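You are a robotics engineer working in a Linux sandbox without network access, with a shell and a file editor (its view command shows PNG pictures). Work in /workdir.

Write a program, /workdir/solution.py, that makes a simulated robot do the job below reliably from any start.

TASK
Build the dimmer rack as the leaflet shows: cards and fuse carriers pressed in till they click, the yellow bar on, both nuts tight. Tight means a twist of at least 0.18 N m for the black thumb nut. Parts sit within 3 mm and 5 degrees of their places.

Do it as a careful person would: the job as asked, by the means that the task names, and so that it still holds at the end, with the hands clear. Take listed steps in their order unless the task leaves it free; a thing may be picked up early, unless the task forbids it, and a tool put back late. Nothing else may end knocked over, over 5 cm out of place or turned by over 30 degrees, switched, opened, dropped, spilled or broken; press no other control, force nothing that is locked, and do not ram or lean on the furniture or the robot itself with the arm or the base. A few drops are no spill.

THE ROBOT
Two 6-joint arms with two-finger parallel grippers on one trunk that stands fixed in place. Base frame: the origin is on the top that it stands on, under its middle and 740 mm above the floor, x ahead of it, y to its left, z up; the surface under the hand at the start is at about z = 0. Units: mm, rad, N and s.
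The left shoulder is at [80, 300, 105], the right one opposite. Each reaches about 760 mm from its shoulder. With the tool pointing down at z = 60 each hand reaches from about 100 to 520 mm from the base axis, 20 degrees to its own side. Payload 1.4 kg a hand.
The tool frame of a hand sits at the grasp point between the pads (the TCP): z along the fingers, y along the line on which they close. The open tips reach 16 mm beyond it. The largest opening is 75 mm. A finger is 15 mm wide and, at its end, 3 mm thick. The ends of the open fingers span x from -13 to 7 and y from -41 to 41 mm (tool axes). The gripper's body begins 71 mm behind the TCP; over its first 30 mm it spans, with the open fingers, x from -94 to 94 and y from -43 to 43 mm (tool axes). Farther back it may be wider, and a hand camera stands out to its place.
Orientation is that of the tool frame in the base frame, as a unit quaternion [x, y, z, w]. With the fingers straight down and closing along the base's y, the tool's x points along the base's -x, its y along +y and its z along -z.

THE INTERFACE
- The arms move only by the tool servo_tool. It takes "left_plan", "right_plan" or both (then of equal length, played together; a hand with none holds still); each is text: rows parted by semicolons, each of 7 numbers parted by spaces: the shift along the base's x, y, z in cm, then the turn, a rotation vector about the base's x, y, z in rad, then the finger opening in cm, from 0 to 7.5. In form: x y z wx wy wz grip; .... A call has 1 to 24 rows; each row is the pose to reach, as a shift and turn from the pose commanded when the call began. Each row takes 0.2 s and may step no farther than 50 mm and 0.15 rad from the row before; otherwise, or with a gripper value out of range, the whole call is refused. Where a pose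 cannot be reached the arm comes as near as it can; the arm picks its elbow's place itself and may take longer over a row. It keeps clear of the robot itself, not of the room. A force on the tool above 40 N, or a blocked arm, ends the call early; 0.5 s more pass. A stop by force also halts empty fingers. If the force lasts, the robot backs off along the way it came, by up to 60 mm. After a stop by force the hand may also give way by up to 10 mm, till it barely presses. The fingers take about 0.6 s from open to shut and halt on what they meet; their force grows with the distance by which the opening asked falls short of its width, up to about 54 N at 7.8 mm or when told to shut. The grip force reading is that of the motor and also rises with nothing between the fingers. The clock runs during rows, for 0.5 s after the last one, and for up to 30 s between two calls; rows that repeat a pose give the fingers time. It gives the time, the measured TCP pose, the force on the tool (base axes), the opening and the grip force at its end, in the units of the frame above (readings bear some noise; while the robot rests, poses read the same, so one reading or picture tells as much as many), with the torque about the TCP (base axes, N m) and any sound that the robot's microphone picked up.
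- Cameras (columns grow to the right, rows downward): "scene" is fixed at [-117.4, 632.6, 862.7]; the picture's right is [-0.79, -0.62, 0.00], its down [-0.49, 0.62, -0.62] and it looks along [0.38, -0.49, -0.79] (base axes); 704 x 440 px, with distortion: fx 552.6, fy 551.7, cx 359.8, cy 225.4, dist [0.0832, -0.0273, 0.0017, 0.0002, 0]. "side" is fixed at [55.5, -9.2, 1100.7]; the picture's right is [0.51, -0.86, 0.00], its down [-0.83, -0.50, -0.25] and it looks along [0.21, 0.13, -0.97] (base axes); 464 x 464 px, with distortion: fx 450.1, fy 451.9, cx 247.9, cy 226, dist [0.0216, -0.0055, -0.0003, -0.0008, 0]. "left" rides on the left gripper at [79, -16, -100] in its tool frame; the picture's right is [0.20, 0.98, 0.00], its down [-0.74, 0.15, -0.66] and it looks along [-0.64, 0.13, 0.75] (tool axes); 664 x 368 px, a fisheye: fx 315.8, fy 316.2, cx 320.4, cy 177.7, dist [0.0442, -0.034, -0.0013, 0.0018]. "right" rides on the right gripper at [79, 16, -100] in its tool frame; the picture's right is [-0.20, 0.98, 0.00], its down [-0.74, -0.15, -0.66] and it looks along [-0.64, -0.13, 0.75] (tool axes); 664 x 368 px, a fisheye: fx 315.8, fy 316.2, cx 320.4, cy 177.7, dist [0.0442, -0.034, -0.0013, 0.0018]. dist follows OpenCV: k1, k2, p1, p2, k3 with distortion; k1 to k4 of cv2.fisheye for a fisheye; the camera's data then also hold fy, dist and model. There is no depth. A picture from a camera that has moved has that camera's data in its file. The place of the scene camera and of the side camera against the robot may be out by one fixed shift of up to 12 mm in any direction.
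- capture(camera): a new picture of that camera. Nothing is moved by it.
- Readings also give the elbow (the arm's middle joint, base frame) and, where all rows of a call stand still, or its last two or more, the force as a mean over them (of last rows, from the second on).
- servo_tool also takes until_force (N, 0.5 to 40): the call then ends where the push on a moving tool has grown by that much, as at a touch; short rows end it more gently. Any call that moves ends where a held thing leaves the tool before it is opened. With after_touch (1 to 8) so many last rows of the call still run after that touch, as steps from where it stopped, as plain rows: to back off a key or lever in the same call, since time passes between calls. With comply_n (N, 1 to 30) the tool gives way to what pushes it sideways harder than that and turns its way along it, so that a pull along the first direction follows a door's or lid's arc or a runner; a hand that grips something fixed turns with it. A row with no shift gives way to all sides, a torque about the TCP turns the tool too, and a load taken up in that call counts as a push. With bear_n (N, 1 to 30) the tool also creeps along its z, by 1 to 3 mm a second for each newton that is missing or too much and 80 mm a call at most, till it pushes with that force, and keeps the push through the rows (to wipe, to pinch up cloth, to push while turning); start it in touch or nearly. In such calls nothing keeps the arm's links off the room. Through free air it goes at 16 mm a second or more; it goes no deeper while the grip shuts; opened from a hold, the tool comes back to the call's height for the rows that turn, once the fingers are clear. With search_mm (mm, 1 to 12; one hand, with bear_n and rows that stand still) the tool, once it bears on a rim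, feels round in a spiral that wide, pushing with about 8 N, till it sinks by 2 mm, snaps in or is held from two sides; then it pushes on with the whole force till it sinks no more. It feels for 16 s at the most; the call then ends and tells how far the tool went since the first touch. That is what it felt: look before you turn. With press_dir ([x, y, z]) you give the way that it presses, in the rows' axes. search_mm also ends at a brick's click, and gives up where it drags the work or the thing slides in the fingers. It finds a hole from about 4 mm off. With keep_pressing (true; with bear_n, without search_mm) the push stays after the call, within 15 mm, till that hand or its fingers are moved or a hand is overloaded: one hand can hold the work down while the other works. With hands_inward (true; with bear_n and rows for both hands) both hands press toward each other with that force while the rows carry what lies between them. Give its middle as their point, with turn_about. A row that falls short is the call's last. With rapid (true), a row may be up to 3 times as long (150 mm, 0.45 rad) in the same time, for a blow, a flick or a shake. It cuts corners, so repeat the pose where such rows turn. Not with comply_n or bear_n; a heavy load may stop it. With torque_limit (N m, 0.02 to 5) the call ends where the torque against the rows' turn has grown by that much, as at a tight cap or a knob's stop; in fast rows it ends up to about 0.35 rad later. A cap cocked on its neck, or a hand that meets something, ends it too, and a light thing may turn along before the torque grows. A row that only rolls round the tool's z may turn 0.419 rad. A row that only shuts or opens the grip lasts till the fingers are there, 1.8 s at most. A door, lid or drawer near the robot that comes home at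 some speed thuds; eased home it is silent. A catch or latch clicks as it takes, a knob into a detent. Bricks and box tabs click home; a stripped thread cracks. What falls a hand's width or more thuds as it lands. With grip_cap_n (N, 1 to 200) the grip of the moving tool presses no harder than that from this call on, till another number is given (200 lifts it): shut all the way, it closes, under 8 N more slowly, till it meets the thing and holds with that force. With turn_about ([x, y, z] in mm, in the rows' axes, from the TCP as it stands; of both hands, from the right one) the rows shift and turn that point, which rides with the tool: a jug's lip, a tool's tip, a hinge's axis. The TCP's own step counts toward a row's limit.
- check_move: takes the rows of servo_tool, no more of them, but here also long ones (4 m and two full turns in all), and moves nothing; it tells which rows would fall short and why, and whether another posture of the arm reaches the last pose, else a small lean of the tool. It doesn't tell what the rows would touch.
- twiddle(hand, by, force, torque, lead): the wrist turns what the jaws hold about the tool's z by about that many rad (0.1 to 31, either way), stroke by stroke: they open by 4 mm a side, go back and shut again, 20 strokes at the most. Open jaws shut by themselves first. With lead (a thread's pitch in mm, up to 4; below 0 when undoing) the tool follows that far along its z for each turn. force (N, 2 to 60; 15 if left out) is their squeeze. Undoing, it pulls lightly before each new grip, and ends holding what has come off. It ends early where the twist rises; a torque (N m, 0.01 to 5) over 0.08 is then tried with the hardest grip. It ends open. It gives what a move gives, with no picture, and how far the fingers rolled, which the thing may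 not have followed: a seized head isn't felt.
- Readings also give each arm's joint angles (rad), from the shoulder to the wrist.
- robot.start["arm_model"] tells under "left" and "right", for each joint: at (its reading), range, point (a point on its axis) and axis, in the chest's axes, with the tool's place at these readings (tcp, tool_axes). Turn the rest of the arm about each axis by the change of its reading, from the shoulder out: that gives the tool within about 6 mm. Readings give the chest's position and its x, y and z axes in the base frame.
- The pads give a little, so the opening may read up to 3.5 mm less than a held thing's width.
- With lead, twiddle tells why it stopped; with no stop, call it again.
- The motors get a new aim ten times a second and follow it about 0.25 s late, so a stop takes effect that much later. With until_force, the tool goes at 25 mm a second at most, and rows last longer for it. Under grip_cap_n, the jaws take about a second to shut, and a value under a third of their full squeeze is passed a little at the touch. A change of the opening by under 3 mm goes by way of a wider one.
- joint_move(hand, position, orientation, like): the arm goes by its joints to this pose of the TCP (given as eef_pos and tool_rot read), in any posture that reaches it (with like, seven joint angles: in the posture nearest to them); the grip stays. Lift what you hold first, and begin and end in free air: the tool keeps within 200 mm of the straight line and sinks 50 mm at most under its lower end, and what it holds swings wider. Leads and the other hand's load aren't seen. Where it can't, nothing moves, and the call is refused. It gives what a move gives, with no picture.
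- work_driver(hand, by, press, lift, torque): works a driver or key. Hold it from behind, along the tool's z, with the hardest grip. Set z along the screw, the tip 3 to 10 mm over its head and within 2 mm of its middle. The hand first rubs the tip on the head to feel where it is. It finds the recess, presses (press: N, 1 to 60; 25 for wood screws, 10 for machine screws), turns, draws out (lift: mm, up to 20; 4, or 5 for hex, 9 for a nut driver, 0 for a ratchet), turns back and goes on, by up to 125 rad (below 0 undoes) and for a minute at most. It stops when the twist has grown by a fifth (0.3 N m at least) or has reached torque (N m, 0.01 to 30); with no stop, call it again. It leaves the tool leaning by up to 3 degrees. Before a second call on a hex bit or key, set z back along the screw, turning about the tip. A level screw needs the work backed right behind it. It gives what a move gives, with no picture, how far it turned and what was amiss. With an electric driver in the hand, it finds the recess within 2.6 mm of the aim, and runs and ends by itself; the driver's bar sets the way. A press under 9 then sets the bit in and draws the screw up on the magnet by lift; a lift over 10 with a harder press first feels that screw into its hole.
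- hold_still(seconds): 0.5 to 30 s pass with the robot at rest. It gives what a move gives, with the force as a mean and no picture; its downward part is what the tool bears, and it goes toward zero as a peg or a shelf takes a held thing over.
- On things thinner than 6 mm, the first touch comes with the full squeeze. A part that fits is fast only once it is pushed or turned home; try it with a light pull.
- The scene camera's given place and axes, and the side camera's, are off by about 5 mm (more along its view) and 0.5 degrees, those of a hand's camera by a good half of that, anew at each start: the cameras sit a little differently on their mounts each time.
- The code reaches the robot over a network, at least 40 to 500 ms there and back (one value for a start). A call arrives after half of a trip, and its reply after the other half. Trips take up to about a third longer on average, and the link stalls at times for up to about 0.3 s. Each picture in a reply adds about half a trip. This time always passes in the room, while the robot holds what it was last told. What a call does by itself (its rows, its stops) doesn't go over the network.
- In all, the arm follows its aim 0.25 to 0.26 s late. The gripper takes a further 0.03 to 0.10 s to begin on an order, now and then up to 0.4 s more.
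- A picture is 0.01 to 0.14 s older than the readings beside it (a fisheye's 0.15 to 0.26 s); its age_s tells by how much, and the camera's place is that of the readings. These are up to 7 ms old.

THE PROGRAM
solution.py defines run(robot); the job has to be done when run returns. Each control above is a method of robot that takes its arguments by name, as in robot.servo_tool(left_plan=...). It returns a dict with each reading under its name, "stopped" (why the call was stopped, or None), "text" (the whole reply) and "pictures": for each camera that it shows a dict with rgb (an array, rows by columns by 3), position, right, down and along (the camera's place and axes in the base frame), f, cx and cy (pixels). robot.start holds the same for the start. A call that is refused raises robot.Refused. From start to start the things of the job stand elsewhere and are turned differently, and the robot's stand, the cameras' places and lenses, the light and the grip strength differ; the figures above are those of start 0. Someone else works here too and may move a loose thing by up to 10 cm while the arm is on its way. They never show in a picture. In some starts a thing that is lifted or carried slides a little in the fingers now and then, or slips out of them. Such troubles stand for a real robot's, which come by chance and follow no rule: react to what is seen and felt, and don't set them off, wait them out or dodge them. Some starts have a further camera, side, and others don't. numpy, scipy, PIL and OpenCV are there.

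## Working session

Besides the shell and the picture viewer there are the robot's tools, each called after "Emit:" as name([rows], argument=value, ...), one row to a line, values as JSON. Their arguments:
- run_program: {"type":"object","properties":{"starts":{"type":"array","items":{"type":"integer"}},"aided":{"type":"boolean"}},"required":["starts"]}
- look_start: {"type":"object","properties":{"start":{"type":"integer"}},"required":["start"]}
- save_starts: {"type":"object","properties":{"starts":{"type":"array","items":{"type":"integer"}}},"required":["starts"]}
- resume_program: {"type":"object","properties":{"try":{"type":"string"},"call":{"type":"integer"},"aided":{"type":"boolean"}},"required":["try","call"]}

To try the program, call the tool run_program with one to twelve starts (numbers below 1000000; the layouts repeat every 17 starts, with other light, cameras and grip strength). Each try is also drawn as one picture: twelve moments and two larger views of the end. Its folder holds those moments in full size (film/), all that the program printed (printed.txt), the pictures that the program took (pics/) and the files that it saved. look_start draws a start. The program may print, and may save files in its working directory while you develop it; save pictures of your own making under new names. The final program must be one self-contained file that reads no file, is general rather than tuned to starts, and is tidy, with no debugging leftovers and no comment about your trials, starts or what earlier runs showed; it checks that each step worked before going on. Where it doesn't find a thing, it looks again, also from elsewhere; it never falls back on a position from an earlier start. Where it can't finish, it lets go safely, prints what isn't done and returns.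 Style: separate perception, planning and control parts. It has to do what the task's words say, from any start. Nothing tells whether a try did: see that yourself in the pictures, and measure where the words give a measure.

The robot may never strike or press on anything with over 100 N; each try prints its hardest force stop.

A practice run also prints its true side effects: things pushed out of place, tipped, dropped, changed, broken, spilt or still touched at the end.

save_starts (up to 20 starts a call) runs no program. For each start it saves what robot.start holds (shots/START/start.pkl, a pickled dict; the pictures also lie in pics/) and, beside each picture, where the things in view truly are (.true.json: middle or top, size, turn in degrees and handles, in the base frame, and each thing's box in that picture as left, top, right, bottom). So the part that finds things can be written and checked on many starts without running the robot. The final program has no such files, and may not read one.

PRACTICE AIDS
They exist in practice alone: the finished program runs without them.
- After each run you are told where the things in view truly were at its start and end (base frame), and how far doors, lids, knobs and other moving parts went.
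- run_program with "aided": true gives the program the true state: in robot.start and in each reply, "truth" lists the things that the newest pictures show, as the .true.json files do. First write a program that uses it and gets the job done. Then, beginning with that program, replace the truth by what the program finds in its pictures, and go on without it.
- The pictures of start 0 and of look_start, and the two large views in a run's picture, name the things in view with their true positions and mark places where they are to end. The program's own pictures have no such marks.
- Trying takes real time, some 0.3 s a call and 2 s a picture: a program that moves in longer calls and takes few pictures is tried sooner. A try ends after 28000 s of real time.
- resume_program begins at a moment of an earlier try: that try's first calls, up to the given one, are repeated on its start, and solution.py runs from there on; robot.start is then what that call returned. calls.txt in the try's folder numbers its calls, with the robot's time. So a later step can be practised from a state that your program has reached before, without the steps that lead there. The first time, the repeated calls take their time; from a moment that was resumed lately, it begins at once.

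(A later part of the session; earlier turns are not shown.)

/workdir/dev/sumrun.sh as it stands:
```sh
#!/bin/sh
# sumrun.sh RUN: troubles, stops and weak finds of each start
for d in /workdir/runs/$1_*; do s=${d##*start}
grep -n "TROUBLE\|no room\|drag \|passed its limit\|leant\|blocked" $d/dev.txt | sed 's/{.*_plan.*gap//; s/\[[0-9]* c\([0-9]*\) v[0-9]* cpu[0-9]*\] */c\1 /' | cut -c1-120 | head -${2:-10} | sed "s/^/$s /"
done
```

```bash
cd /workdir; dev/sumrun.sh 031 2>&1 | cut -c1-220 | head -120
```

```text
6808 377:c233 TROUBLE the triac card has slipped out 
6808 378:c233 no room to open left 0.0 75.0
6808 696:c423 TROUBLE the fuse carrier isn't where it was 
6808 866:c528 TROUBLE the fuse carrier has slid in the fingers 
8501 443:c269 no room to open right 17.2 59.4
8502 365:c225 TROUBLE the fingers didn't get the triac card 
8504 427:c262 TROUBLE the triac card has slid in the fingers 
8506 241:c155 TROUBLE the triac card isn't where it was 
8508 614:c375 TROUBLE the fuse carrier isn't where it was 
8508 666:c408 TROUBLE the fuse carrier has slid in the fingers 
8508 690:c420 TROUBLE the fuse carrier isn't where it was 
8508 765:c466 servo_tool left  14.2 54.8 stopped in row 3 (left hand): the force on the tool passed its limit at 45 N (the re
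8510 310:c212 TROUBLE the triac card isn't where it was 
8510 684:c436 TROUBLE the fuse carrier isn't where it was 
8511 212:c136 TROUBLE the control card has slid in the fingers 
8514 3:c3 servo_tool left  74.9 0.2  {'the left upper arm leant on something, up to 9 N': ''}
8514 8:c10 servo_tool left  74.9 0.1  {'the left upper arm leant on something, up to 7 N': ''}
8514 10:c12 servo_tool left  74.9 0.1 stopped in row 8 (left hand): the arm was blocked (upper arm on something outside); the
8514 11:c13 servo_tool left  74.9 0.0  {'the left upper arm leant on something, up to 14 N': '', 'hardest press of base, trun
8514 12:c14 servo_tool left  74.9 0.1 stopped in row 6 (left hand): the arm was blocked (upper arm on something outside); the
8514 13:c15 servo_tool left  74.9 0.0  {'the left upper arm leant on something, up to 23 N': '', 'hardest press of base, trun
8514 14:c16 servo_tool left  74.9 0.1 stopped in row 4 (left hand): the arm was blocked (upper arm on something outside); the
8514 16:c17 TROUBLE the left arm was stopped on its way 
8514 17:c18 servo_tool left  74.9 0.0 stopped in row 4 (left hand): the arm was blocked (upper arm on something outside); the
8514 20:c22 servo_tool left  74.9 0.0 stopped in row 11 (left hand): the arm was blocked (upper arm on something outside); th
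```

```bash
cd /workdir; sed -n 750,775p runs/031_start8508/dev.txt | cut -c1-330; echo; sed -n 1,30p runs/031_start8514/dev.txt | cut -c1-420
```

```text
[2844 c458 v129 cpu193]     servo_tool left {'left_plan': 24} t 1096.3 F [-1.8, 0.0, 2.4] Mz 0.0 gap 14.2 54.7  
[2844 c458 v129 cpu193]       rests (np.float64(1.380522543038629), np.float64(9.016793435235826)) F [-1.8  0.   2.4] ('fuse ', [213.0, 115.0, 58.0], 2.0, 1)
[2851 c459 v129 cpu193]     servo_tool left {'left_plan': 9} t 1098.8 F [-0.74, -1.1, 5.39] Mz 0.05 gap 14.2 54.8  
[2851 c459 v129 cpu193]       pressed 7.0 (0, np.float64(74.3037788447941)) F [-0.74 -1.1   5.39] ('fuse ', [213.0, 115.0, 56.0], 2.0, 2)
[2854 c460 v129 cpu193]     servo_tool left {'left_plan': 9} t 1100.4 F [2.0, -0.5, 6.9] Mz -0.01 gap 14.2 54.2  {'left hand out of reach, approached as far as the arm can': "row 4 (row 4: the arm would meet the robot's body; short by 6.0 mm and 0.035 rad)"}
[2854 c460 v129 cpu193]       pressed 12.0 (0, np.float64(73.3805758337845)) F [ 2.  -0.5  6.9] ('fuse ', [213.0, 115.0, 56.0], 2.0, 2)
[2857 c461 v129 cpu193]     servo_tool left {'left_plan': 7} t 1101.5 F [0.8, -1.1, 6.7] Mz 0.02 gap 14.2 55.5  {'left hand out of reach, approached as far as the arm can': "row 2 (row 2: the arm would meet the robot's body; short by 9.0 mm and 0.035 rad)"}
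[2857 c461 v129 cpu193]       pressed 16.0 (0, np.float64(73.34821488401286)) F [ 0.8 -1.1  6.7] ('fuse ', [213.0, 115.0, 56.0], 2.0, 2)
[2859 c462 v129 cpu193]     servo_tool left {'left_plan': 7} t 1102.7 F [0.5, -0.1, 7.8] Mz 0.01 gap 14.2 54.6  {'left hand out of reach, approached as far as the arm can': "row 2 (row 2: the arm would meet the robot's body; short by 8.0 mm and 0.035 rad)"}
[2859 c462 v129 cpu193]       pressed 20.0 (0, np.float64(73.35339665654573)) F [ 0.5 -0.1  7.8] ('fuse ', [213.0, 115.0, 56.0], 2.0, 2)
[2861 c463 v129 cpu193]     servo_tool left {'left_plan': 7} t 1103.6 F [0.5, -0.6, 6.9] Mz 0.01 gap 14.2 54.7  {'left hand out of reach, approached as far as the arm can': "row 1 (row 1: the arm would meet the robot's body; short by 3.0 mm and 0.017 rad)"}
[2861 c463 v129 cpu193]       pressed 24.0 (0, np.float64(73.35339665654573)) F [ 0.5 -0.6  6.9] ('fuse ', [213.0, 115.0, 56.0], 2.0, 2)
[2864 c464 v129 cpu193]     servo_tool left {'left_plan': 7} t 1104.8 F [1.2, -1.0, 7.6] Mz 0.02 gap 14.2 54.5  {'left hand out of reach, approached as far as the arm can': "row 2 (row 2: the arm would meet the robot's body; short by 7.0 mm and 0.035 rad)"}
[2864 c464 v129 cpu193]       pressed 27.0 (0, np.float64(73.37510306116772)) F [ 1.2 -1.   7.6] ('fuse ', [213.0, 115.0, 56.0], 2.0, 2)
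[2874 c465 v129 cpu193]     servo_tool left {'left_plan': 17} t 1108.9 F [-24.26, 16.25, 11.93] Mz 0.1 gap 14.2 54.9  {'heard': 'snap'}
[2876 c466 v129 cpu193]     servo_tool left {'left_plan': 12} t 1110.0 F [-3.1, -0.4, -0.5] Mz 0.01 gap 14.2 54.8 stopped in row 3 (left hand): the force on the tool passed its limit at 45 N (the readings are from after the stop); the commanded pose is now the measured one {'left hand out of reach, approached as far as the arm c
[2878 c467 v129 cpu193]     servo_tool left {'left_plan': 2} t 1111.4 F [-0.85, 0.33, -0.11] Mz 0.0 gap 22.3 0.0  
[2880 c468 v129 cpu193]     servo_tool left {'left_plan': 5} t 1113.1 F [-0.3, 0.7, 0.1] Mz -0.04 gap 22.3 0.0  
[2882 c469 v130 cpu193]       look left share 0.88 off [-0.87  1.92  0.52  0.34 -0.25 -0.03]
[2885 c470 v131 cpu193]       look right share 0.88 off [-0.34  0.7   1.24  0.03  0.12 -0.  ]
[2885 c470 v131 cpu193]       locate fuse carrier gain 0.58 share 0.72 cells 487 by [-0.16  0.72  0.83 -0.41  0.   -0.01]
[2887 c470 v131 cpu194]       confirm fuse carrier 2 True (np.float64(0.8782344570281971), np.float64(0.8306269687081738)) True ('fuse ', [213.0, 114.0, 51.0], -2.0, 0)
[2887 c470 v131 cpu194] CHECKPOINT fuse carrier 3
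[2890 c470 v131 cpu197]   route fuse carrier [-175.83 -160.95    8.06] pick right pass fuse carrier 3 cost 5.6 w7@[-1.  0. 12.] z[-1.  0. -0.] x[-0.  0.  1.] w16@[ 0.  0. 33.] z[-0.1  0.  -1. ] x[ 1.   0.  -0.1] [ -21.34 -214.38  246.28]
[2896 c471 v131 cpu197]     servo_tool right {'right_plan': 2} t 1120.0 F [-0.15, 0.24, -0.01] Mz -0.01 gap 22.6 0.0  
[2901 c472 v131 cpu197]     servo_tool right {'right_plan': 24} t 1125.7 F [-0.2, -1.0, 0.1] Mz 0.03 gap 22.6 0.1  

[2 c1 v0 cpu3]     servo_tool left {'left_plan': 12} t 3.0 F [-0.2, 1.3, -0.5] Mz 0.02 gap 74.9 0.1  
[5 c2 v0 cpu3]     servo_tool right {'right_plan': 12} t 6.1 F [-0.4, -0.7, -0.3] Mz 0.02 gap 74.9 0.1  
[10 c3 v0 cpu3]     servo_tool left {'left_plan': 24} t 11.7 F [-0.3, 0.3, 0.0] Mz -0.04 gap 74.9 0.2  {'the left upper arm leant on something, up to 9 N': ''}
[13 c4 v0 cpu3]     servo_tool left {'left_plan': 11} t 14.5 F [-0.4, -1.0, -0.5] Mz -0.03 gap 74.9 0.1  
[19 c5 v0 cpu3]     servo_tool left {'left_plan': 24} t 20.3 F [-0.9, 0.5, -1.8] Mz -0.02 gap 74.9 0.0  
[22 c6 v0 cpu3]     servo_tool left {'left_plan': 11} t 23.1 F [-0.64, 0.06, -0.54] Mz 0.01 gap 74.9 0.1  
[28 c8 v1 cpu3]     servo_tool left {'left_plan': 14} t 26.9 F [0.51, -0.99, 0.61] Mz 0.02 gap 74.9 0.0  
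[37 c10 v2 cpu4]     servo_tool left {'left_plan': 24} t 32.7 F [-0.9, 0.3, -0.5] Mz -0.01 gap 74.9 0.1  {'the left upper arm leant on something, up to 7 N': ''}
[41 c11 v2 cpu4]     servo_tool left {'left_plan': 12} t 35.7 F [0.6, 0.8, 0.4] Mz 0.01 gap 74.9 0.1  
[43 c12 v2 cpu4]     servo_tool left {'left_plan': 15} t 37.9 F [-0.9, 1.7, -2.4] Mz 0.02 gap 74.9 0.1 stopped in row 8 (left hand): the arm was blocked (upper arm on something outside); the commanded pose is now the measured one {'the left upper arm leant on something, up to 44 N': '', 'hardest press of base, trunk or arm so far': '43 N'}
[46 c13 v2 cpu4]     servo_tool left {'left_plan': 10} t 40.6 F [-0.2, -0.4, 0.6] Mz 0.0 gap 74.9 0.0  {'the left upper arm leant on something, up to 14 N': '', 'hardest press of base, trunk or arm so far': '43 N'}
[48 c14 v2 cpu4]     servo_tool left {'left_plan': 13} t 42.3 F [-0.2, 1.1, -1.5] Mz 0.0 gap 74.9 0.1 stopped in row 6 (left hand): the arm was blocked (upper arm on something outside); the commanded pose is now the measured one {'the left upper arm leant on something, up to 46 N': '', 'hardest press of base, trunk or arm so far': '45 N'}
[50 c15 v2 cpu4]     servo_tool left {'left_plan': 9} t 44.8 F [0.2, 0.5, -0.2] Mz -0.01 gap 74.9 0.0  {'the left upper arm leant on something, up to 23 N': '', 'hardest press of base, trunk or arm so far': '45 N'}
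[53 c16 v2 cpu4]     servo_tool left {'left_plan': 16} t 46.4 F [-0.1, 0.6, -0.3] Mz 0.02 gap 74.9 0.1 stopped in row 4 (left hand): the arm was blocked (upper arm on something outside); the commanded pose is now the measured one {'the left upper arm leant on something, up to 22 N': '', 'hardest press of base, trunk or arm so far': '45 N'}
[54 c17 v2 cpu4]     servo_tool left {'left_plan': 5} t 48.1 F [0.1, 0.5, -0.9] Mz 0.01 gap 74.9 0.1  {'hardest press of base, trunk or arm so far': '45 N'}
[54 c17 v2 cpu4] TROUBLE the left arm was stopped on its way 
[56 c18 v2 cpu4]     servo_tool left {'left_plan': 15} t 49.5 F [0.1, -0.1, 0.5] Mz 0.02 gap 74.9 0.0 stopped in row 4 (left hand): the arm was blocked (upper arm on something outside); the commanded pose is now the measured one {'the left upper arm leant on something, up to 27 N': '', 'hardest press of base, trunk or arm so far': '45 N'}
[57 c19 v2 cpu4]     servo_tool right {'right_plan': 3} t 50.7 F [0.07, 0.12, -0.05] Mz -0.02 gap 74.9 0.1  {'hardest press of base, trunk or arm so far': '45 N'}
[61 c20 v2 cpu4]     servo_tool left {'left_plan': 12} t 53.9 F [0.1, -0.74, -0.11] Mz 0.0 gap 74.9 0.1  {'hardest press of base, trunk or arm so far': '45 N'}
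[66 c22 v3 cpu4]     servo_tool left {'left_plan': 17} t 57.0 F [-1.1, 0.5, -1.8] Mz 0.04 gap 74.9 0.0 stopped in row 11 (left hand): the arm was blocked (upper arm on something outside); the commanded pose is now the measured one {'the left upper arm leant on something, up to 55 N': '', 'hardest press of base, trunk or arm so far': '53 N'}
[69 c23 v3 cpu4]     servo_tool left {'left_plan': 8} t 59.2 F [-0.4, -0.5, 0.3] Mz -0.03 gap 74.9 0.0  {'the left upper arm leant on something, up to 28 N': '', 'hardest press of base, trunk or arm so far': '53 N'}
[74 c24 v3 cpu4]     servo_tool left {'left_plan': 19} t 63.7 F [0.76, -0.08, 1.02] Mz 0.01 gap 74.9 0.0  {'hardest press of base, trunk or arm so far': '53 N'}
[83 c26 v4 cpu4]     servo_tool left {'left_plan': 20} t 68.7 F [-0.14, -0.53, -0.4] Mz 0.0 gap 74.9 0.2  {'hardest press of base, trunk or arm so far': '53 N'}
[91 c28 v5 cpu5]     servo_tool left {'left_plan': 24} t 74.3 F [0.11, -0.2, 0.76] Mz -0.01 gap 74.9 0.1  {'hardest press of base, trunk or arm so far': '53 N'}
[99 c29 v5 cpu5]     servo_tool right {'right_plan': 24} t 79.9 F [-0.5, -1.0, -0.4] Mz 0.01 gap 74.9 0.0  {'hardest press of base, trunk or arm so far': '53 N'}
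[101 c30 v5 cpu5]     servo_tool right {'right_plan': 3} t 81.2 F [0.29, -0.14, 0.56] Mz 0.0 gap 74.9 0.0  {'hardest press of base, trunk or arm so far': '53 N'}
[111 c32 v6 cpu5]     servo_tool right {'right_plan': 24} t 87.1 F [-0.6, 0.3, -0.5] Mz -0.02 gap 74.9 0.0  {'hardest press of base, trunk or arm so far': '53 N'}
[116 c33 v6 cpu5]     servo_tool right {'right_plan': 17} t 91.2 F [0.6, 0.66, 0.77] Mz -0.03 gap 74.9 0.1  {'hardest press of base, trunk or arm so far': '53 N'}
[124 c35 v7 cpu5]     servo_tool right {'right_plan': 11} t 94.3 F [-1.12, -0.89, -1.27] Mz 0.02 gap 74.9 0.0  {'hardest press of base, trunk or arm so far': '53 N'}
[132 c37 v8 cpu5]     servo_tool right {'right_plan': 18} t 98.8 F [-0.12, 0.53, 0.25] Mz -0.01 gap 74.9 0.1  {'hardest press of base, trunk or arm so far': '53 N'}
```

```bash
cd /workdir; cat tmp/fz/a.txt tmp/fz/b.txt | grep -c FAIL; cat tmp/fz/a.txt tmp/fz/b.txt | grep FAIL | cut -c1-130; cat tmp/fz/a.txt tmp/fz/b.txt | grep -i -E "Error|Traceback" | head
```

```text
41
72 5116 nut at [-261.  207.    8.] base [117. 273.   7.] tilt 180: FAIL turns 4 cpu 10
77 5100 nut at [ 75. 100.  22.] base [449. 212.  20.] tilt 102: FAIL turns 4 cpu 23
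79 5101 nut at [-301. -396.   14.] base [  68. -581.   24.] tilt 102: FAIL turns 7 cpu 124
90 5111 fuse carrier at [-102.  188.   16.] base [268.   3.  12.] tilt 90: FAIL turns 4 cpu 3
124 5115 nut at [ 69. 149.  22.] base [446. 162.  19.] tilt 102: FAIL turns 4 cpu 25
146 5115 nut at [-262.  215.    8.] base [115. 229.  10.] tilt 180: FAIL turns 4 cpu 1
172 5105 triac card at [-166.  251.   18.] base [218. 371.  19.] tilt 87: FAIL turns 4 cpu 0
181 5113 nut at [ -7. 370.  22.] base [367. 284.  16.] tilt 102: FAIL turns 4 cpu 22
191 5101 nut at [-169.  256.   14.] base [197.  72.  17.] tilt 102: FAIL turns 7 cpu 150
194 5116 nut at [-163. -186.   14.] base [ 215. -120.   13.] tilt 102: FAIL turns 7 cpu 133
197 5116 nut at [ -23. -171.   22.] base [ 356. -105.   19.] tilt 102: FAIL turns 7 cpu 122
217 5113 nut at [  21. -152.   22.] base [ 390. -239.   18.] tilt 102: FAIL turns 7 cpu 100
229 5110 nut at [  41. -146.   22.] base [ 400. -131.   24.] tilt 102: FAIL turns 7 cpu 135
234 5107 nut at [-165.    2.    8.] base [213. 119.   8.] tilt 180: FAIL turns 4 cpu 1
288 5103 bar at [ 136. -305.    5.] base [ 515. -239.   -1.] tilt 0: FAIL turns 4 cpu 3
302 5114 nut at [ -31. -296.   22.] base [ 302. -333.   21.] tilt 102: FAIL turns 4 cpu 23
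308 5111 bar at [-318. -224.    5.] base [  51. -409.    7.] tilt 0: FAIL turns 4 cpu 6
318 5101 nut at [-266.  -45.   14.] base [ 102. -230.   20.] tilt 102: FAIL turns 4 cpu 15
350 5105 nut at [ 27. 224.  22.] base [411. 345.  21.] tilt 102: FAIL turns 7 cpu 114
369 5114 nut at [-201.  -99.   14.] base [ 131. -136.   15.] tilt 102: FAIL turns 4 cpu 22
376 5105 fuse carrier at [-265.  183.   20.] base [119. 302.  22.] tilt 180: FAIL turns 4 cpu 2
398 5115 nut at [-31. 136.  16.] base [346. 150.  15.] tilt 180: FAIL turns 4 cpu 1
419 5114 nut at [-238.   -0.   14.] base [ 94. -37.  16.] tilt 102: FAIL turns 7 cpu 127
493 5116 nut at [  60. -394.   14.] base [ 439. -328.   11.] tilt 102: FAIL turns 7 cpu 114
494 5110 nut at [-151.  267.   22.] base [207. 282.  24.] tilt 102: FAIL turns 7 cpu 150
496 5103 nut at [194. 302.   8.] base [573. 368.  -0.] tilt 180: FAIL turns 4 cpu 4
498 5107 nut at [ -99. -414.   14.] base [ 280. -297.   15.] tilt 102: FAIL turns 4 cpu 26
516 5103 control card at [-225. -417.    9.] base [ 154. -351.   11.] tilt -81.0: FAIL HELD turns 5 cpu 27
517 5111 nut at [-244.  480.    8.] base [126. 295.   7.] tilt 180: FAIL turns 4 cpu 0
521 5101 nut at [-289.  320.   14.] base [ 77. 135.  17.] tilt 102: FAIL turns 4 cpu 29
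542 5116 nut at [-304.   31.   14.] base [74. 97. 14.] tilt 102: FAIL turns 7 cpu 137
554 5111 nut at [130. 180.  22.] base [500.  -6.  13.] tilt 102: FAIL turns 7 cpu 134
557 5110 nut at [ 93. -71.  22.] base [452. -56.  23.] tilt 102: FAIL turns 4 cpu 23
569 5104 nut at [ 73. 469.  14.] base [454. 483.   8.] tilt 102: FAIL turns 4 cpu 21
576 5100 nut at [-287. -100.   14.] base [86. 13. 16.] tilt 102: FAIL turns 4 cpu 22
609 5115 bar at [155. 290.   7.] base [532. 303.   3.] tilt 90: FAIL turns 4 cpu 4
629 5113 nut at [113.  63.  22.] base [484. -24.  14.] tilt 102: FAIL turns 7 cpu 144
634 5105 nut at [ 72. 215.  22.] base [456. 336.  20.] tilt 102: FAIL turns 7 cpu 113
664 5111 nut at [-295.  208.    8.] base [74. 23.  9.] tilt 180: FAIL turns 4 cpu 0
666 5115 nut at [  -1. -152.   16.] base [ 375. -138.   15.] tilt 180: FAIL turns 4 cpu 1
730 5110 triac card at [-163. -402.   20.] base [ 197. -387.   24.] tilt 87: FAIL turns 4 cpu 0
```

```bash
cd /workdir; ls runs/031_start8514/ runs/031_start8514/film | head -40; grep -n "leant\|blocked" runs/0*_start*14/dev.txt | cut -c1-60 | awk -F: '{print $1}' | uniq -c; ls -d runs/*start14 runs/*start1714 runs/*start5114 runs/*start6814 runs/*start3414 runs/*start116 2>/dev/null; sed -n 735,750p runs/031_start8508/dev.txt | cut -c1-330
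```

```text
runs/031_start8514/:
calls.txt
dev.pkl
dev.txt
film
film.png
pics
printed.txt
solution.py

runs/031_start8514/film:
00_0s.png
01_51s.png
02_87s.png
03_161s.png
04_259s.png
05_400s.png
06_553s.png
07_807s.png
08_943s.png
09_1168s.png
10_1366s.png
11_1613s.png
      1 runs/007_start14/dev.txt
     11 runs/029_start5114/dev.txt
     10 runs/031_start8514/dev.txt
runs/007_start14
runs/023_start116
runs/025_start1714
runs/027_start3414
runs/029_start5114
runs/030_start6814
[2788 c449 v125 cpu192]          centre [-0.1   0.52  5.59] [ 0.42  0.27 -0.68]
[2790 c450 v126 cpu192]       look left share 0.91 off [-1.23 -0.07  0.25 -0.15 -0.1  -0.09]
[2794 c451 v127 cpu192]       look right share 0.91 off [ 0.01 -1.58 -0.43 -0.26 -0.2   0.61]
[2794 c451 v127 cpu192]       locate fuse carrier gain 0.60 share 0.64 cells 522 by [-0.52 -0.21  0.1   0.17  0.82  0.03]
[2794 c451 v127 cpu192]       hover [-0.33 -0.97  5.31 -0.06  0.38 -0.77]
[2802 c452 v127 cpu192]     servo_tool left {'left_plan': 10} t 1081.0 F [1.2, 0.1, -0.7] Mz -0.05 gap 14.2 55.2  
[2802 c452 v127 cpu192]          centre [-0.45  0.68  1.03] [ 0.4   0.02 -0.15]
[2805 c453 v128 cpu192]       look left share 0.91 off [-0.65  0.22  0.17 -0.11 -0.13  0.02]
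[2808 c454 v129 cpu192]       look right share 0.90 off [-0.19 -1.34 -0.46 -0.24 -0.16  0.55]
[2809 c454 v129 cpu192]       locate fuse carrier gain 0.55 share 0.69 cells 518 by [ 0.07  0.37  0.13  0.11  0.36 -0.04]
[2809 c454 v129 cpu193]       hover [ 0.74 -0.6   0.55 -0.15  0.16 -0.14]
[2823 c455 v129 cpu193]     servo_tool left {'left_plan': 24} t 1087.7 F [-0.1, 1.1, 0.3] Mz 0.03 gap 14.2 54.7  
[2828 c456 v129 cpu193]     servo_tool left {'left_plan': 5} t 1089.4 F [-0.3, -0.1, 1.3] Mz -0.02 gap 14.2 55.0  
[2828 c456 v129 cpu193]       entered (np.float64(1.4619541749889815), np.float64(15.371739720033048)) rim 22.0 F [-0.3 -0.1  1.3] ('fuse ', [213.0, 115.0, 64.0], 2.0, 1)
[2831 c457 v129 cpu193]     servo_tool left {'left_plan': 3, 'until_force': 10} t 1090.8 F [0.1, -0.1, -0.8] Mz -0.01 gap 14.2 55.4  
[2844 c458 v129 cpu193]     servo_tool left {'left_plan': 24} t 1096.3 F [-1.8, 0.0, 2.4] Mz 0.0 gap 14.2 54.7  
```

```bash
cd /workdir; wc -l src/*.py; cat src/g_control.py
```

```text
   172 src/a_base.py
   252 src/b_shapes.py
   268 src/c_view.py
   162 src/d_calib.py
   230 src/d_find.py
   191 src/e_scene.py
   184 src/f_plan.py
   364 src/f_plan2.py
   155 src/g_control.py
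   205 src/h_job.py
   173 src/i_handle.py
   214 src/j_fit.py
   136 src/k_job.py
  2706 total


# =====================================================================================
# Control: rows for the arms, in true poses
# =====================================================================================

ROW_MM, ROW_RAD, ROWS_A_CALL, EMPTY_GAP = 44.0, 0.13, 24, 0.6
STIFFNESS = np.array([80.0, 80.0, 80.0, 10.0, 10.0, 10.0])
STICTION = np.radians([0.25, 0.4, 0.45, -0.45, 0.45, 0.45])


class Trouble(Exception):
    """A step has not worked. If things may not be as they are thought to be, it tells around which point."""

    def __init__(self, text, near=None):
        super().__init__(text)
        self.near = near


class Arm:
    """One arm: its last readings, what it was told last, and what it holds."""

    def __init__(self, robot, hand, model, arms):
        self.robot, self.hand, self.model, self.arms = robot, hand, model, arms
        self.opening, self.offsets, self.clicks, self.wary = FULL_OPENING, [np.zeros(3)], 0, False
        self.load = self.hold = self.held_by = None
        self.take(robot.start)
        self.aim = self.read

    def take(self, reply):
        R = Rotation.from_quat(reply[self.hand + "_tool_rot"]).as_matrix()
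        self.raw, self.gap = pose(R, reply[self.hand + "_eef_pos"]), reply[self.hand + "_finger_gap"]
        self.force = np.array(reply.get(self.hand + "_mean force", reply[self.hand + "_force"]))
        self.torque = np.array(reply[self.hand + "_ft_torque"])

    @property
    def read(self):
        return moved(self.raw, -np.mean(self.offsets[-4:], axis=0))

    @property
    def q(self):
        return inverse(self.hand, self.read)[0]

    @property
    def tool(self):
        return self.model.tool(self.q)

    @property
    def aimed_q(self):
        return inverse(self.hand, self.aim)[0]

    @property
    def aimed_tool(self):
        return self.model.tool(self.aimed_q)

    def picture(self):
        """Takes a picture; the camera's place in it is a finer reading of the hand than the usual one."""
        picture = self.robot.capture(camera=self.hand)["pictures"][self.hand]
        axes = Rotation.from_matrix(np.array([picture[key] for key in ("right", "down", "along")]).T).as_matrix()
        read = pose(axes, picture["position"]) @ inv(MOUNT[self.hand])
        offset = self.raw[:3, 3] - read[:3, 3]
        if np.linalg.norm(offset) < 4:
            self.offsets.append(offset)
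        self.raw = moved(read, np.mean(self.offsets[-4:], axis=0))
        return picture

    def send(self, rows, **options):
        """Plays rows of joint readings. Tells whether the arm was stopped or held up."""
        for first in range(0, len(rows), ROWS_A_CALL):
            poses = forward(self.hand, np.array(rows[first:first + ROWS_A_CALL]))
            numbers = np.c_[(poses[:, :3, 3] - self.aim[:3, 3]) / 10, rotvec(poses[:, :3, :3] @ self.aim[:3, :3].T),
                            np.full(len(poses), self.opening / 10)]
            plan = ";".join(" ".join("%.4f" % value for value in row) for row in numbers)
            try:
                reply = self.robot.servo_tool(**{self.hand + "_plan": plan}, **options)
            except self.robot.Refused as refusal:
                raise Trouble("the %s arm refused to move: %s" % (self.hand, refusal))
            for arm in self.arms.values():
                arm.take(reply)
            self.clicks += any(sound in str(reply.get("heard")) for sound in ("snap", "click"))
            short = any("out of reach" in key for key in reply) and np.linalg.norm(self.force) < 5
            self.aim = self.read if reply["stopped"] or short else poses[-1]
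            if self.load and self.gap < EMPTY_GAP:
                part, self.load = self.load, None
                part.T = self.tool @ self.hold
                raise Trouble("the %s has slipped out" % part.kind, self.tool[:3, 3])
            if (reply["stopped"] or any("leant on something" in key for key in reply)
                    or short and gap_between(self.read, poses[-1])[0] > 8):
                return True
        return False

    def follow(self, path, pace=1.0, rest=1, dwell=0.0, **options):
        """Goes through joint readings, easing in and out. Pace is a share of the highest usual speed;
        it dwells for so many rows at each corner and rests for so many at the end."""
        path = np.concatenate([joint_line(a, b, 0.01) for a, b in zip(np.r_[[self.aimed_q], path], path)])
        poses = forward(self.hand, path)
        distance, angle = gap_between(poses[:-1], poses[1:])
        rows = np.maximum(distance / ROW_MM, angle / ROW_RAD) / pace + dwell * (distance < 1e-6)
        way = np.r_[0, np.cumsum(rows + 1e-9)]
        count = int(way[-1]) + 2
        steps = np.minimum(np.minimum(np.arange(count), np.arange(count)[::-1]) + 1, 2.0)
        marks = np.r_[np.cumsum(steps) / steps.sum(), np.ones(rest)] * way[-1]
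        return self.send(np.stack([np.interp(marks, way, q) for q in path.T], 1), **options)

    def joints(self, poses):
        q, margin = self.model.joints(poses)
        if np.min(margin) < -0.02:
            raise Trouble("the %s hand can't reach that far" % self.hand)
        return np.clip(q, JOINT_LOW + 0.004, JOINT_HIGH - 0.004)

    def line(self, T, speed=100.0, **options):
        """Takes the tool straight to a true pose, at so many mm a second."""
        return self.follow(self.joints(blend(self.aimed_tool, T, np.linspace(0, 1, 9)[1:])),
                           0.2 * speed / ROW_MM, **options)

    def settle(self, T, tolerance=1.0, tries=3):
        """Makes up for the joints' friction till the tool rests at a true pose, or touches something."""
        for _ in range(tries):
            distance, angle = gap_between(self.tool, T)
            log('         settle', self.tool[:3, 3] - T[:3, 3])  # DEV
            if distance < tolerance and angle < 0.012 * tolerance or np.linalg.norm(self.force) > 3.5:
                break
            self.aim = self.read
            self.line(T, 40.0)

    def centre(self, T):
        """Goes to a true pose nearby and shakes the joints' friction off, so that they rest where they are told to."""
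        q, start = self.joints(T), self.aimed_q
        steps = int(np.abs(q - start).max() / 0.02) + 1
        rows = np.r_[np.linspace(start, q, steps + 1)[1:], q + np.outer(1.7 * (-0.8) ** np.arange(8), STICTION), [q]]
        self.send(np.clip(rows, JOINT_LOW + 0.004, JOINT_HIGH - 0.004))
        log('         centre', self.tool[:3, 3] - T[:3, 3], np.degrees(rotvec(self.tool[:3, :3] @ T[:3, :3].T)))  # DEV
        if np.linalg.norm(self.force) < 3.5:
            self.aim = blend(self.aim, self.read, 0.7)

    def stir(self, tool, depth, radius, rock):
        """Sinks to some depth below a true pose in small circles, rocking about the upright by so much a mm."""
        rows = np.arange(ROWS_A_CALL)
        height = np.interp(rows, [0, 3, 12, 23], [3, 0, -0.7 * depth, -depth])
        reach = np.interp(rows, [0, 3, 16, 19, 23], [1.5, 2, radius, radius, 0.5])
        turns = axis_turn(2, rock * reach * np.sin(0.65 * rows + 1))
        shifts = np.c_[reach * np.cos(rows * math.pi / 3), reach * np.sin(rows * math.pi / 3), height]
        return self.send(self.joints(pose(turns @ tool[:3, :3], tool[:3, 3] + shifts)))

    def push(self, force):
        """Bears straight down on what the fingertips touch, by straining each joint just as much as that takes."""
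        points, axes, tool = arm_chain(self.hand, self.q)
        pivots = np.r_[[ARM_BASE[self.hand]], points, points[3:]]
        give = (np.cross(apply(tool, PAD_Z * EZ) - pivots, -force / 1000 * EZ) * axes).sum(axis=1) / STIFFNESS
        q = np.clip(self.q + give, JOINT_LOW + 0.004, JOINT_HIGH - 0.004)
        return self.follow([q], 0.2, rest=3)

    def grip(self, opening, **options):
        self.opening = float(np.clip(opening, 0, FULL_OPENING))
        return self.send([self.aimed_q] * 2, **options)
```

```bash
cd /workdir; cat src/h_job.py; sed -n 1,214p src/j_fit.py
```

```text
# =====================================================================================
# The job, part 1: getting about and looking
# =====================================================================================


def slab(top):
    return [(Body([box((-330, 420), (-700, 700), (-500, top), ANY, traced=False)]), ORIGIN)]


def bench_points(x, y, step, things=FLOOR):
    """Points spread over the bench where nothing tall stands."""
    points = np.array([(a, b, 15.0) for a in np.arange(*x, step) for b in np.arange(*y, step)])
    return points[ball_clearance(points[:, None] + 25 * EZ, np.zeros(1), things, 10.0) > 5]


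class Looker:
    """Moves the arms through free air and keeps the scene up to date."""

    def __init__(self, robot):
        self.scene = Scene(robot)
        self.arms, self.rng = self.scene.arms, self.scene.rng

    def balls(self, arm):
        balls = gripper_balls(arm.hand, round(max(arm.gap, arm.opening)))
        return np.r_[balls, load_balls(arm.load.kind, arm.hold)] if arm.load else balls

    def path(self, arm, goal):
        """A free way to some joint readings, or None. If the arm was stopped on its last way, a wider one."""
        obstacles = self.scene.obstacles(arm.hand) + self.scene.unseen
        for margin in (WIDE_MARGIN, TRAVEL_MARGIN)[not arm.wary:]:
            path = plan_path(arm.model, arm.aimed_q, goal, self.balls(arm), obstacles, self.rng, margin)
            if path is not None:
                return path
        return None

    def drive(self, arm, path):
        """Takes an arm along a way. If it is stopped there, it goes back a little."""
        if path is None:
            raise Trouble("there is no free way for the %s arm" % arm.hand)
        arm.wary = arm.follow(path[1:], 0.7 if arm.load else 1.0, rest=2, dwell=0.7)
        if arm.wary:
            spot, line = arm.tool[:3, 3], np.concatenate([joint_line(a, b) for a, b in zip(path, path[1:])])
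            arm.follow(line[joint_distance(arm.q, line).argmin()::-1][:8], 0.5)
            raise Trouble("the %s arm was stopped on its way" % arm.hand, spot)

    def set_opening(self, arm, opening):
        """Opens or shuts empty fingers before a way. If they have no room for that, the arm is drawn back first."""
        if abs(opening - arm.opening) > 5:
            gaps = np.linspace(max(opening, arm.opening), min(opening, arm.opening), 4)
            swept = np.concatenate([gripper_balls(arm.hand, round(gap)) for gap in gaps])
            if arm_clearance(arm.model, arm.aimed_q[None], swept, self.scene.obstacles(arm.hand))[0] < 5:
                log('      no room to open', arm.hand, arm.opening, opening)  # DEV
                self.park(arm)
            arm.grip(opening)
        arm.opening = opening

    def travel(self, arm, goal, opening=None):
        """Takes an arm to joint readings; the other one makes way if it has to and can."""
        other = self.arms[other_hand(arm.hand)]
        if gap_between(arm.aim, arm.read)[0] > 6 and np.linalg.norm(arm.force) < 3.5:
            arm.aim = arm.read
        if opening is not None:
            self.set_opening(arm, opening)
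        room = arm_clearance(arm.model, goal[None], self.balls(arm), other.model.things(other.q, other.gap), 50.0)[0]
        path = self.path(arm, goal) if other.load or room > 45 else None
        if path is None and not other.load:
            self.park(other)
            path = self.path(arm, goal)
        self.drive(arm, path)

    def travel_to(self, arm, tool, opening=None):
        self.travel(arm, arm.model.joints(tool)[0], opening)

    def park(self, arm):
        if np.abs(arm.aimed_q - REST).max() > 0.1:
            self.drive(arm, self.path(arm, REST))

    def free_arms(self):
        return [arm for arm in self.arms.values() if not arm.load]

    def view_options(self, arm, sight):
        scene = self.scene
        obstacles = scene.obstacles(arm.hand)
        return plan_views(arm.model, arm.q, sight, scene.lens[arm.hand], scene.free_cells(arm.hand, FULL_OPENING),
                          gripper_balls(arm.hand, FULL_OPENING), obstacles + scene.unseen, obstacles, self.rng)

    def note(self, sight, view):
        sight.note(view.camera, view.lens, self.scene.free_cells(view.hand, view.stances[view.hand][1]),
                   self.scene.things() + view.robot_parts[3:])

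    def gather(self, sight, count, arms, take=None):
        """Takes so many views of a sight, each from where it adds most."""
        views = []
        for _ in range(count):
            options = sorted(((gain, arm.hand, q) for arm in arms for gain, q in self.view_options(arm, sight)[:3]),
                             key=lambda option: -option[0])
            for _, hand, q in options[:3]:
                try:
                    self.travel(self.arms[hand], q, FULL_OPENING)
                except Trouble:
                    continue
                views.append((take or self.scene.look)(hand))
                self.note(sight, views[-1])
                break
        return views

    def survey(self):
        """Finds the fixture from high up, then the parts from nearer by."""
        scene, views = self.scene, []
        for arm in self.arms.values():
            arm.follow([REST])
        scene.unseen = slab(175) + [(Body([box((170, 900), (-700, 700), (0, 300), ANY, traced=False),
                                          box((-900, 900), (-900, -470), (0, 900), ANY, traced=False)]), ORIGIN)]
        for _ in range(3):
            for arm, side in zip(self.arms.values(), (1, -1)):
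                sight = Sight(bench_points((-170, 171), (-250, 451), 40.0) * (1, side, 1), 380.0)
                views += self.gather(sight, 3, [arm], scene.snap)
                self.park(arm)
            if scene.calibrate(views):
                break
        else:
            raise Trouble("the kitting board isn't to be seen")
        scene.unseen = slab(125) + [(LEAFLET, shift(265, y)) for y in (-110, 90)]
        sight = Sight(bench_points((-300, 201), (-540, 521), 30.0), 300.0)
        for view in views:
            self.note(sight, view)
        for arm in self.arms.values():
            views += self.gather(sight, 6, [arm])
            self.park(arm)
            sight_fingers([view for view in views if view.hand == arm.hand], arm.model)
            arm.model.refit()
        scene.find_missing(views, *KIT_BOX)
        scene.unseen = []

    def search(self, kind, near=None):
        """Looks for missing parts till one of a kind is found: near a place first, then all over the bench.
        If there is none, the doubted parts must be real, and they are found afresh."""
        scene, views = self.scene, []
        scene.unseen, wanted = slab(125), scene.missing()[kind]
        boxes = [(KIT_BOX, 8), (BENCH_BOX, 8), (BENCH_BOX, 8)]
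        if near is not None:
            boxes.insert(0, (np.clip(near + np.outer((-1, 1), (150, 150, 600)), *BENCH_BOX), 4))
        try:
            for corners, count in boxes:
                sight = Sight(bench_points(*corners.T[:2], 30.0, scene.things()), 280.0)
                for view in views:
                    self.note(sight, view)
                sight.drop_seen()
                views += self.gather(sight, count, self.free_arms())
                scene.find_missing(views, *corners)
                if scene.missing()[kind] < wanted:
                    return
        finally:
            scene.unseen = []
        doubted = [part for part in scene.parts if part.doubted]
        scene.parts = [part for part in scene.parts if not part.doubted]
        if doubted:
            scene.find_missing(views, *BENCH_BOX)
        for part in doubted:
            part.misses = 0
            scene.parts += [part] * (scene.missing()[part.kind] > 0)
        raise Trouble("a %s is nowhere to be seen" % kind)

    def look_round(self, parts, count):
        """Views of some parts from several sides."""
        scene = self.scene
        skins = [apply(scene.pose_of(part), SKINS[part.kind][0].points) for part in parts]
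        scene.unseen = slab(125)
        views = self.gather(Sight(np.concatenate([skin[::len(skin) // 20 + 1] for skin in skins]), 240.0),
                            count, self.free_arms())
        scene.unseen = []
        return views

    def review(self, point):
        """Looks at the parts around a point again, and searches for those that are gone."""
        scene = self.scene
        parts = [part for part in scene.parts if not part.place
                 and np.linalg.norm((scene.middle_of(part) - point)[:2]) < 140]
        views = self.look_round(parts, 3) if parts else []
        gone = [part for part in parts if not scene.locate(part, views, 3.0, 0.1) and not scene.holder(part)]
        scene.parts = [part for part in scene.parts if part not in gone]
        for part in gone:
            if scene.missing()[part.kind]:
                self.search(part.kind, scene.middle_of(part))

    def watch(self, arm, place):
        """Takes a view with the free hand of what the working hand's camera sees least well:
        the lower end of the held part and the fixture around its place."""
        scene, helper = self.scene, self.arms[other_hand(arm.hand)]
        skin, T = SKINS[arm.load.kind][0], scene.pose_of(arm.load)
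        low = np.flatnonzero((skin.points[:, 2] < 40) & (abs(skin.normals[:, 2]) < 0.5))[::3]
        away = np.linalg.norm(FIXTURE.edge - apply(place.T, place.rim * EZ), axis=1)
        around = self.rng.choice(np.argsort(away)[:400], len(low) // 2 + 1)
        sight = Sight(np.r_[apply(T, skin.points[low]), FIXTURE.edge[around]], 200.0,
                      np.r_[skin.normals[low] @ T[:3, :3].T, unit(FIXTURE.sides[around].sum(axis=1))])
        sight.note(arm.tool @ arm.model.mount, scene.lens[arm.hand], scene.free_cells(arm.hand, arm.gap), [])
        scene.unseen = [(body, moved(B, -drop * EZ)) for body, B in arm.model.things(arm.q, arm.gap)
                        for drop in (place.leeway.rise / 2, place.leeway.rise)]
        views = self.gather(sight, 1, [helper])
        if not views:
            self.park(helper)
        scene.unseen = []
        return [view for view in views if view.sighting]


# =====================================================================================
# The job, part 3: fitting the parts
# =====================================================================================

PRESS_FORCES = (7.0, 12.0, 16.0, 20.0, 24.0, 27.0)
PITCH, RUN_SQUEEZE = 1.0, 35.0
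SEATED_TORQUE, TIGHT_TORQUE, NUT_STIFFNESS = 0.15, 0.28, 0.7


class Place:
    """Where a part belongs. Above that: where it meets the rim of its hole, and where it rests before it is pressed or
    screwed home. Also the room that a hand takes there."""

    def __init__(self, name, kind, at, rim, rest):
        self.name, self.kind, self.T, self.rim, self.rest = name, kind, shift(*at), rim, rest
        self.leeway = Leeway(rim + 9.0, FINGER_PLAY, 14.0) if kind == "nut" else Leeway(rim + 14.0, 6.0, 35.0)

    def offset(self, T):
        """How far the top of a part is beside this place at the most, and how far above it."""
        top = SHAPES[self.kind].high[:, 2].max()
        ends = np.array([(0.0, y, top) for _, y in STUDS] if self.kind == "bar" else [(0.0, 0.0, top)])
        points = apply(T, ends) - self.T[:3, 3]
        return np.linalg.norm(abs(points[:, :2]) - abs(ends[:, :2]), axis=1).max(), points[:, 2].max() - top

    def holds(self, T):
        """Whether a part at a pose has gone into this place, if not all the way."""
        beside, above = self.offset(T)
        return (beside < 4 and above < min(self.rest + 8, self.rim - 1) and T[2, 2] > 0.97
                and (self.kind not in CARDS or T[0, 0] > 0.9))


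def slot(number, kind):
    return Place("the %s in slot %d" % (kind, number), kind, (SLOT_X, SLOT_Y[number - 1], SEAT_Z),
                 GUIDE_TOP - SEAT_Z - 8, 6.5)


STEPS = [[slot(3, "control card"), slot(1, "power card")],
         [slot(number, "triac card") for number in (2, 4, 5)],
         [Place("fuse carrier %d" % (k + 1), "fuse carrier", (x, y, SOCKET_TOP - 22), 22.0, 6.5)
          for k, (x, y) in enumerate(SOCKETS)],
         [Place("the bar", "bar", (STUDS[0][0], 0, RACK_TOP), STUD_TOP - RACK_TOP, 0.0)],
         [Place("nut %d" % (k + 1), "nut", (x, y, RACK_TOP + 10.5), STUD_TOP - RACK_TOP - 10.5, 6.0)
          for k, (x, y) in enumerate(STUDS)]]
PLACES = [place for step in STEPS for place in step]


class Fitter(Handler):
    """Brings held parts into their places and makes them fast."""

    def views(self, arm, hands):
        views = [self.scene.look(hand) for hand in hands]
        return [view for view in views if view.sighting or view.hand == arm.hand]

    def height(self, arm, place):
        return place.offset(self.scene.pose_of(arm.load))[1]

    def hover(self, arm, T, hands):
        """Holds a part still at a pose, as the cameras see it."""
        for _ in range(3):
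            arm.centre(T @ inv(arm.hold))
            self.check_hold(arm, self.views(arm, hands), 1.0, 0.03)
            off = apply(inv(T) @ self.scene.pose_of(arm.load), arm.load.body.corners) - arm.load.body.corners
            log('      hover', six(inv(T) @ self.scene.pose_of(arm.load)) * [1, 1, 1, 57, 57, 57])  # DEV
            if np.abs(off).max() < 1.8:
                break

    def enter(self, arm, place, T, hands, radius):
        """Feels the part into its hole and down to where it rests. Tells whether it has got there."""
        def tool_at(height):
            return moved(T, height * EZ) @ inv(arm.hold)

        if place.kind not in CARDS:
            arm.stir(tool_at(place.rim), 5.0, radius, 1 / STUDS[0][1] if place.kind == "bar" else 0.0)
        arm.line(tool_at(max(place.rim - 11, place.rest - 2)), 15.0)
        log('      entered', place.offset(self.scene.pose_of(arm.load)), 'rim', place.rim, 'F', arm.force, true_near(arm))  # DEV
        if place.kind == "nut":
            self.check_hold(arm, self.views(arm, hands), 1.0, 0.03)
            beside, above = place.offset(self.scene.pose_of(arm.load))
            log('      nut seen', beside, above)  # DEV
            return beside < 1.8 and above < place.rest + 2
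        if self.height(arm, place) > place.rim - 6:
            return False
        arm.line(tool_at(place.rest + 8), 40.0, until_force=10)
        arm.stir(tool_at(place.rest + 3), 5.0, 1.0, 0.0)
        log('      rests', place.offset(self.scene.pose_of(arm.load)), 'F', arm.force, true_near(arm))  # DEV
        return self.height(arm, place) < place.rest + 7

    def press(self, arm, part):
        """Bears down on a part, harder and harder till it clicks."""
        clicks = arm.clicks
        for force in PRESS_FORCES[:1 if part.kind == "bar" else None]:
            stopped = arm.push(force)
            log('      pressed', force, (0, arm.tool[2, 3]), 'F', arm.force, true_near(arm))  # DEV
            if stopped or arm.clicks > clicks:
                break
        if not stopped:
            arm.push(force / 3)
        arm.push(0.0)
        part.clicked |= arm.clicks > clicks

    def fit(self, route):
        scene, arm, part, place = self.scene, self.arms[route.hand], route.part, route.place
        T, hands = route.tool @ arm.hold, [arm.hand]

        def look():
            views = self.watch(arm, place)
            hands.extend(view.hand for view in views)
            return views + [scene.look(arm.hand)]

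        self.carry(arm, moved(route.tool, place.leeway.rise * EZ), look)
        try:
            for radius in (2.5, 2.5, 4.0, 3.0):
                self.hover(arm, moved(T, (place.rim + 5) * EZ), hands)
                if self.enter(arm, place, T, hands, radius):
                    break
                arm.line(moved(T, (place.rim + 7) * EZ) @ inv(arm.hold), 25.0)
            else:
                part.bad_grips.append(inv(arm.hold))
                arm.held_by = (arm.held_by[0], False)
                raise Trouble("%s doesn't go in" % place.name)
        except Trouble:
            arm.line(moved(T, place.leeway.rise * EZ) @ inv(arm.hold), 25.0)
            raise
        if part.kind != "nut":
            self.press(arm, part)
        self.let_go(arm, place.leeway)
        above = self.confirm(part, place, moved(T, place.rest * (not part.clicked) * EZ), self.views(arm, hands))
        part.fast = (part.clicked or part.kind == "bar") and above < 2.5

    def confirm(self, part, place, T, views):
        """Makes sure that a part that has been let go is in its place, about at a pose. Gives its height there."""
        part.T, part.information, part.place = T, spring_at(part.body.middle, 1.5, 0.02), None
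        seen = self.scene.locate(part, views, 2.0, 0.02)
        log('      confirm', place.name, seen, place.offset(part.T), part.clicked, true_near(None, part.T[:3, 3]))  # DEV
        if not seen or not place.holds(part.T):
            raise Trouble("%s hasn't stayed in" % place.name, self.scene.middle_of(part))
        above = place.offset(part.T)[1]
        part.T, part.place = pose(T[:3, :3], apply(place.T, above * (above > 2.5) * EZ)), place
        return above

    def press_home(self, part):
        """Presses a part that is in its place home with the fingertips. If it won't go, it has to be fitted anew."""
        place = part.place
        touch = plan_touch(self.scene.models, part, np.zeros((1, 3)), [0.0], self.scene.things([part]))
        if touch:
            arm = self.arms[touch[0]]
            self.touch(arm, part, touch[1])
            self.press(arm, part)
            arm.line(moved(arm.aimed_tool, TOUCH_RISE * EZ), 40.0)
        T = pose(part.T[:3, :3], place.T[:3, 3]) if part.clicked else part.T
        part.fast = self.confirm(part, place, T, self.look_round([part], 2)) < 2.5 or part.clicked
        if not part.fast:
            part.place, part.stuck = None, True
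            raise Trouble("%s doesn't go home" % place.name)

    def run_down(self, arm, tools, drags):
        """Turns a gripped nut along some tool poses. Tells whether it has met the bar."""
        if arm.follow(arm.joints(tools[1:]), 1.13, torque_limit=SEATED_TORQUE):
            return True
        drags.append(arm.torque[2])
        return drags[-1] - np.median(drags) > SEATED_TORQUE

    def tighten(self, arm, tools, drags):
        """Turns a gripped nut in ever smaller steps. Tells whether the wrist has felt that it is tight."""
        at, twists = 0.0, [0.0, 0.0]
        while min(twists[-2:]) < TIGHT_TORQUE:
            at += np.clip(0.7 * (TIGHT_TORQUE - twists[-1]) / NUT_STIFFNESS, 0.015, 0.2) / STROKE_STEP
            if at > len(tools) - 1 or len(twists) > 30 or not gap_suits(arm.gap, NUT_WIDTH):
                return False
            arm.follow([arm.joints(blend(tools[int(at)], tools[math.ceil(at)], at % 1))], 0.5, rest=2)
            twists.append(arm.torque[2] - np.median(drags))
            log('      twist %.2f at %.2f' % (twists[-1], at * STROKE_STEP), true_near(arm))  # DEV
        return True

    def stroke(self, arm, tools, seated, drags):
        """Grips a nut, runs it down or tightens it, opens and turns back.
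        Tells whether it has had the nut, how far it has turned and whether that is done."""
        arm.settle(tools[0], 1.5, 2)
        arm.grip(0.0, grip_cap_n=200 if seated else RUN_SQUEEZE)
        gripped = gap_suits(arm.gap, NUT_WIDTH)
        done = gripped and (self.tighten if seated else self.run_down)(arm, moved(tools, -1.5 * EZ), drags)
        last = np.argmin(gap_between(tools, arm.tool)[1])
        log('      stroke', 'gap', arm.gap, 'angle', last, 'M', arm.torque, 'F', arm.force, done, true_near(arm))  # DEV
        arm.grip(NUT_WIDTH + FINGER_PLAY, grip_cap_n=200)
        arm.follow(arm.joints(tools[last::-1]), 1.13)
        return gripped, last * STROKE_STEP, done

    def screw(self, part):
        """Runs a nut down its stud, stroke by stroke, and tightens it."""
        scene, place = self.scene, part.place
        hand, tools = plan_strokes(scene.models, place, scene.things([part]))
        arm, height, middle = self.arms[hand], place.offset(part.T)[1], len(tools) // 2
        sunk = PITCH * STROKE_STEP * np.arange(len(tools))[:, None] / (2 * math.pi)
        log('   strokes', hand, len(tools), tools[0][:3, 2], true_near(None, part.T[:3, 3]))  # DEV
        self.park(self.arms[other_hand(hand)])
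        self.travel_to(arm, moved(tools[middle], (height + place.leeway.back) * EZ), NUT_WIDTH + FINGER_PLAY)
        scene.look(hand)
        arm.line(moved(tools[middle], height * EZ), 30.0, until_force=12)
        arm.follow(arm.joints(moved(tools[middle::-1], height * EZ)))
        gripped, seated, tight, drags, left = True, False, False, [0.05], 2 * math.pi * (height + 3) / PITCH
        while gripped and left > 0 and not tight:
            gripped, angle, done = self.stroke(arm, moved(tools, (height - sunk) * EZ), seated, drags)
            seated, tight = done, seated and done
            left, height = left - max(angle, 1.0), max(height - PITCH * angle / (2 * math.pi), 0.0)
        arm.follow(arm.joints(moved(tools[:middle + 1], height * EZ)))
        arm.line(moved(arm.aimed_tool, place.leeway.back * EZ), 40.0)
        above = self.confirm(part, place, moved(place.T, height * EZ), [scene.look(hand)])
        part.fast = tight and above < 2.5
        if left <= 0 and above > place.rest - 1.5:
            part.place, part.stuck = None, True
        if not part.fast:
            raise Trouble("%s isn't tight yet" % place.name)
```

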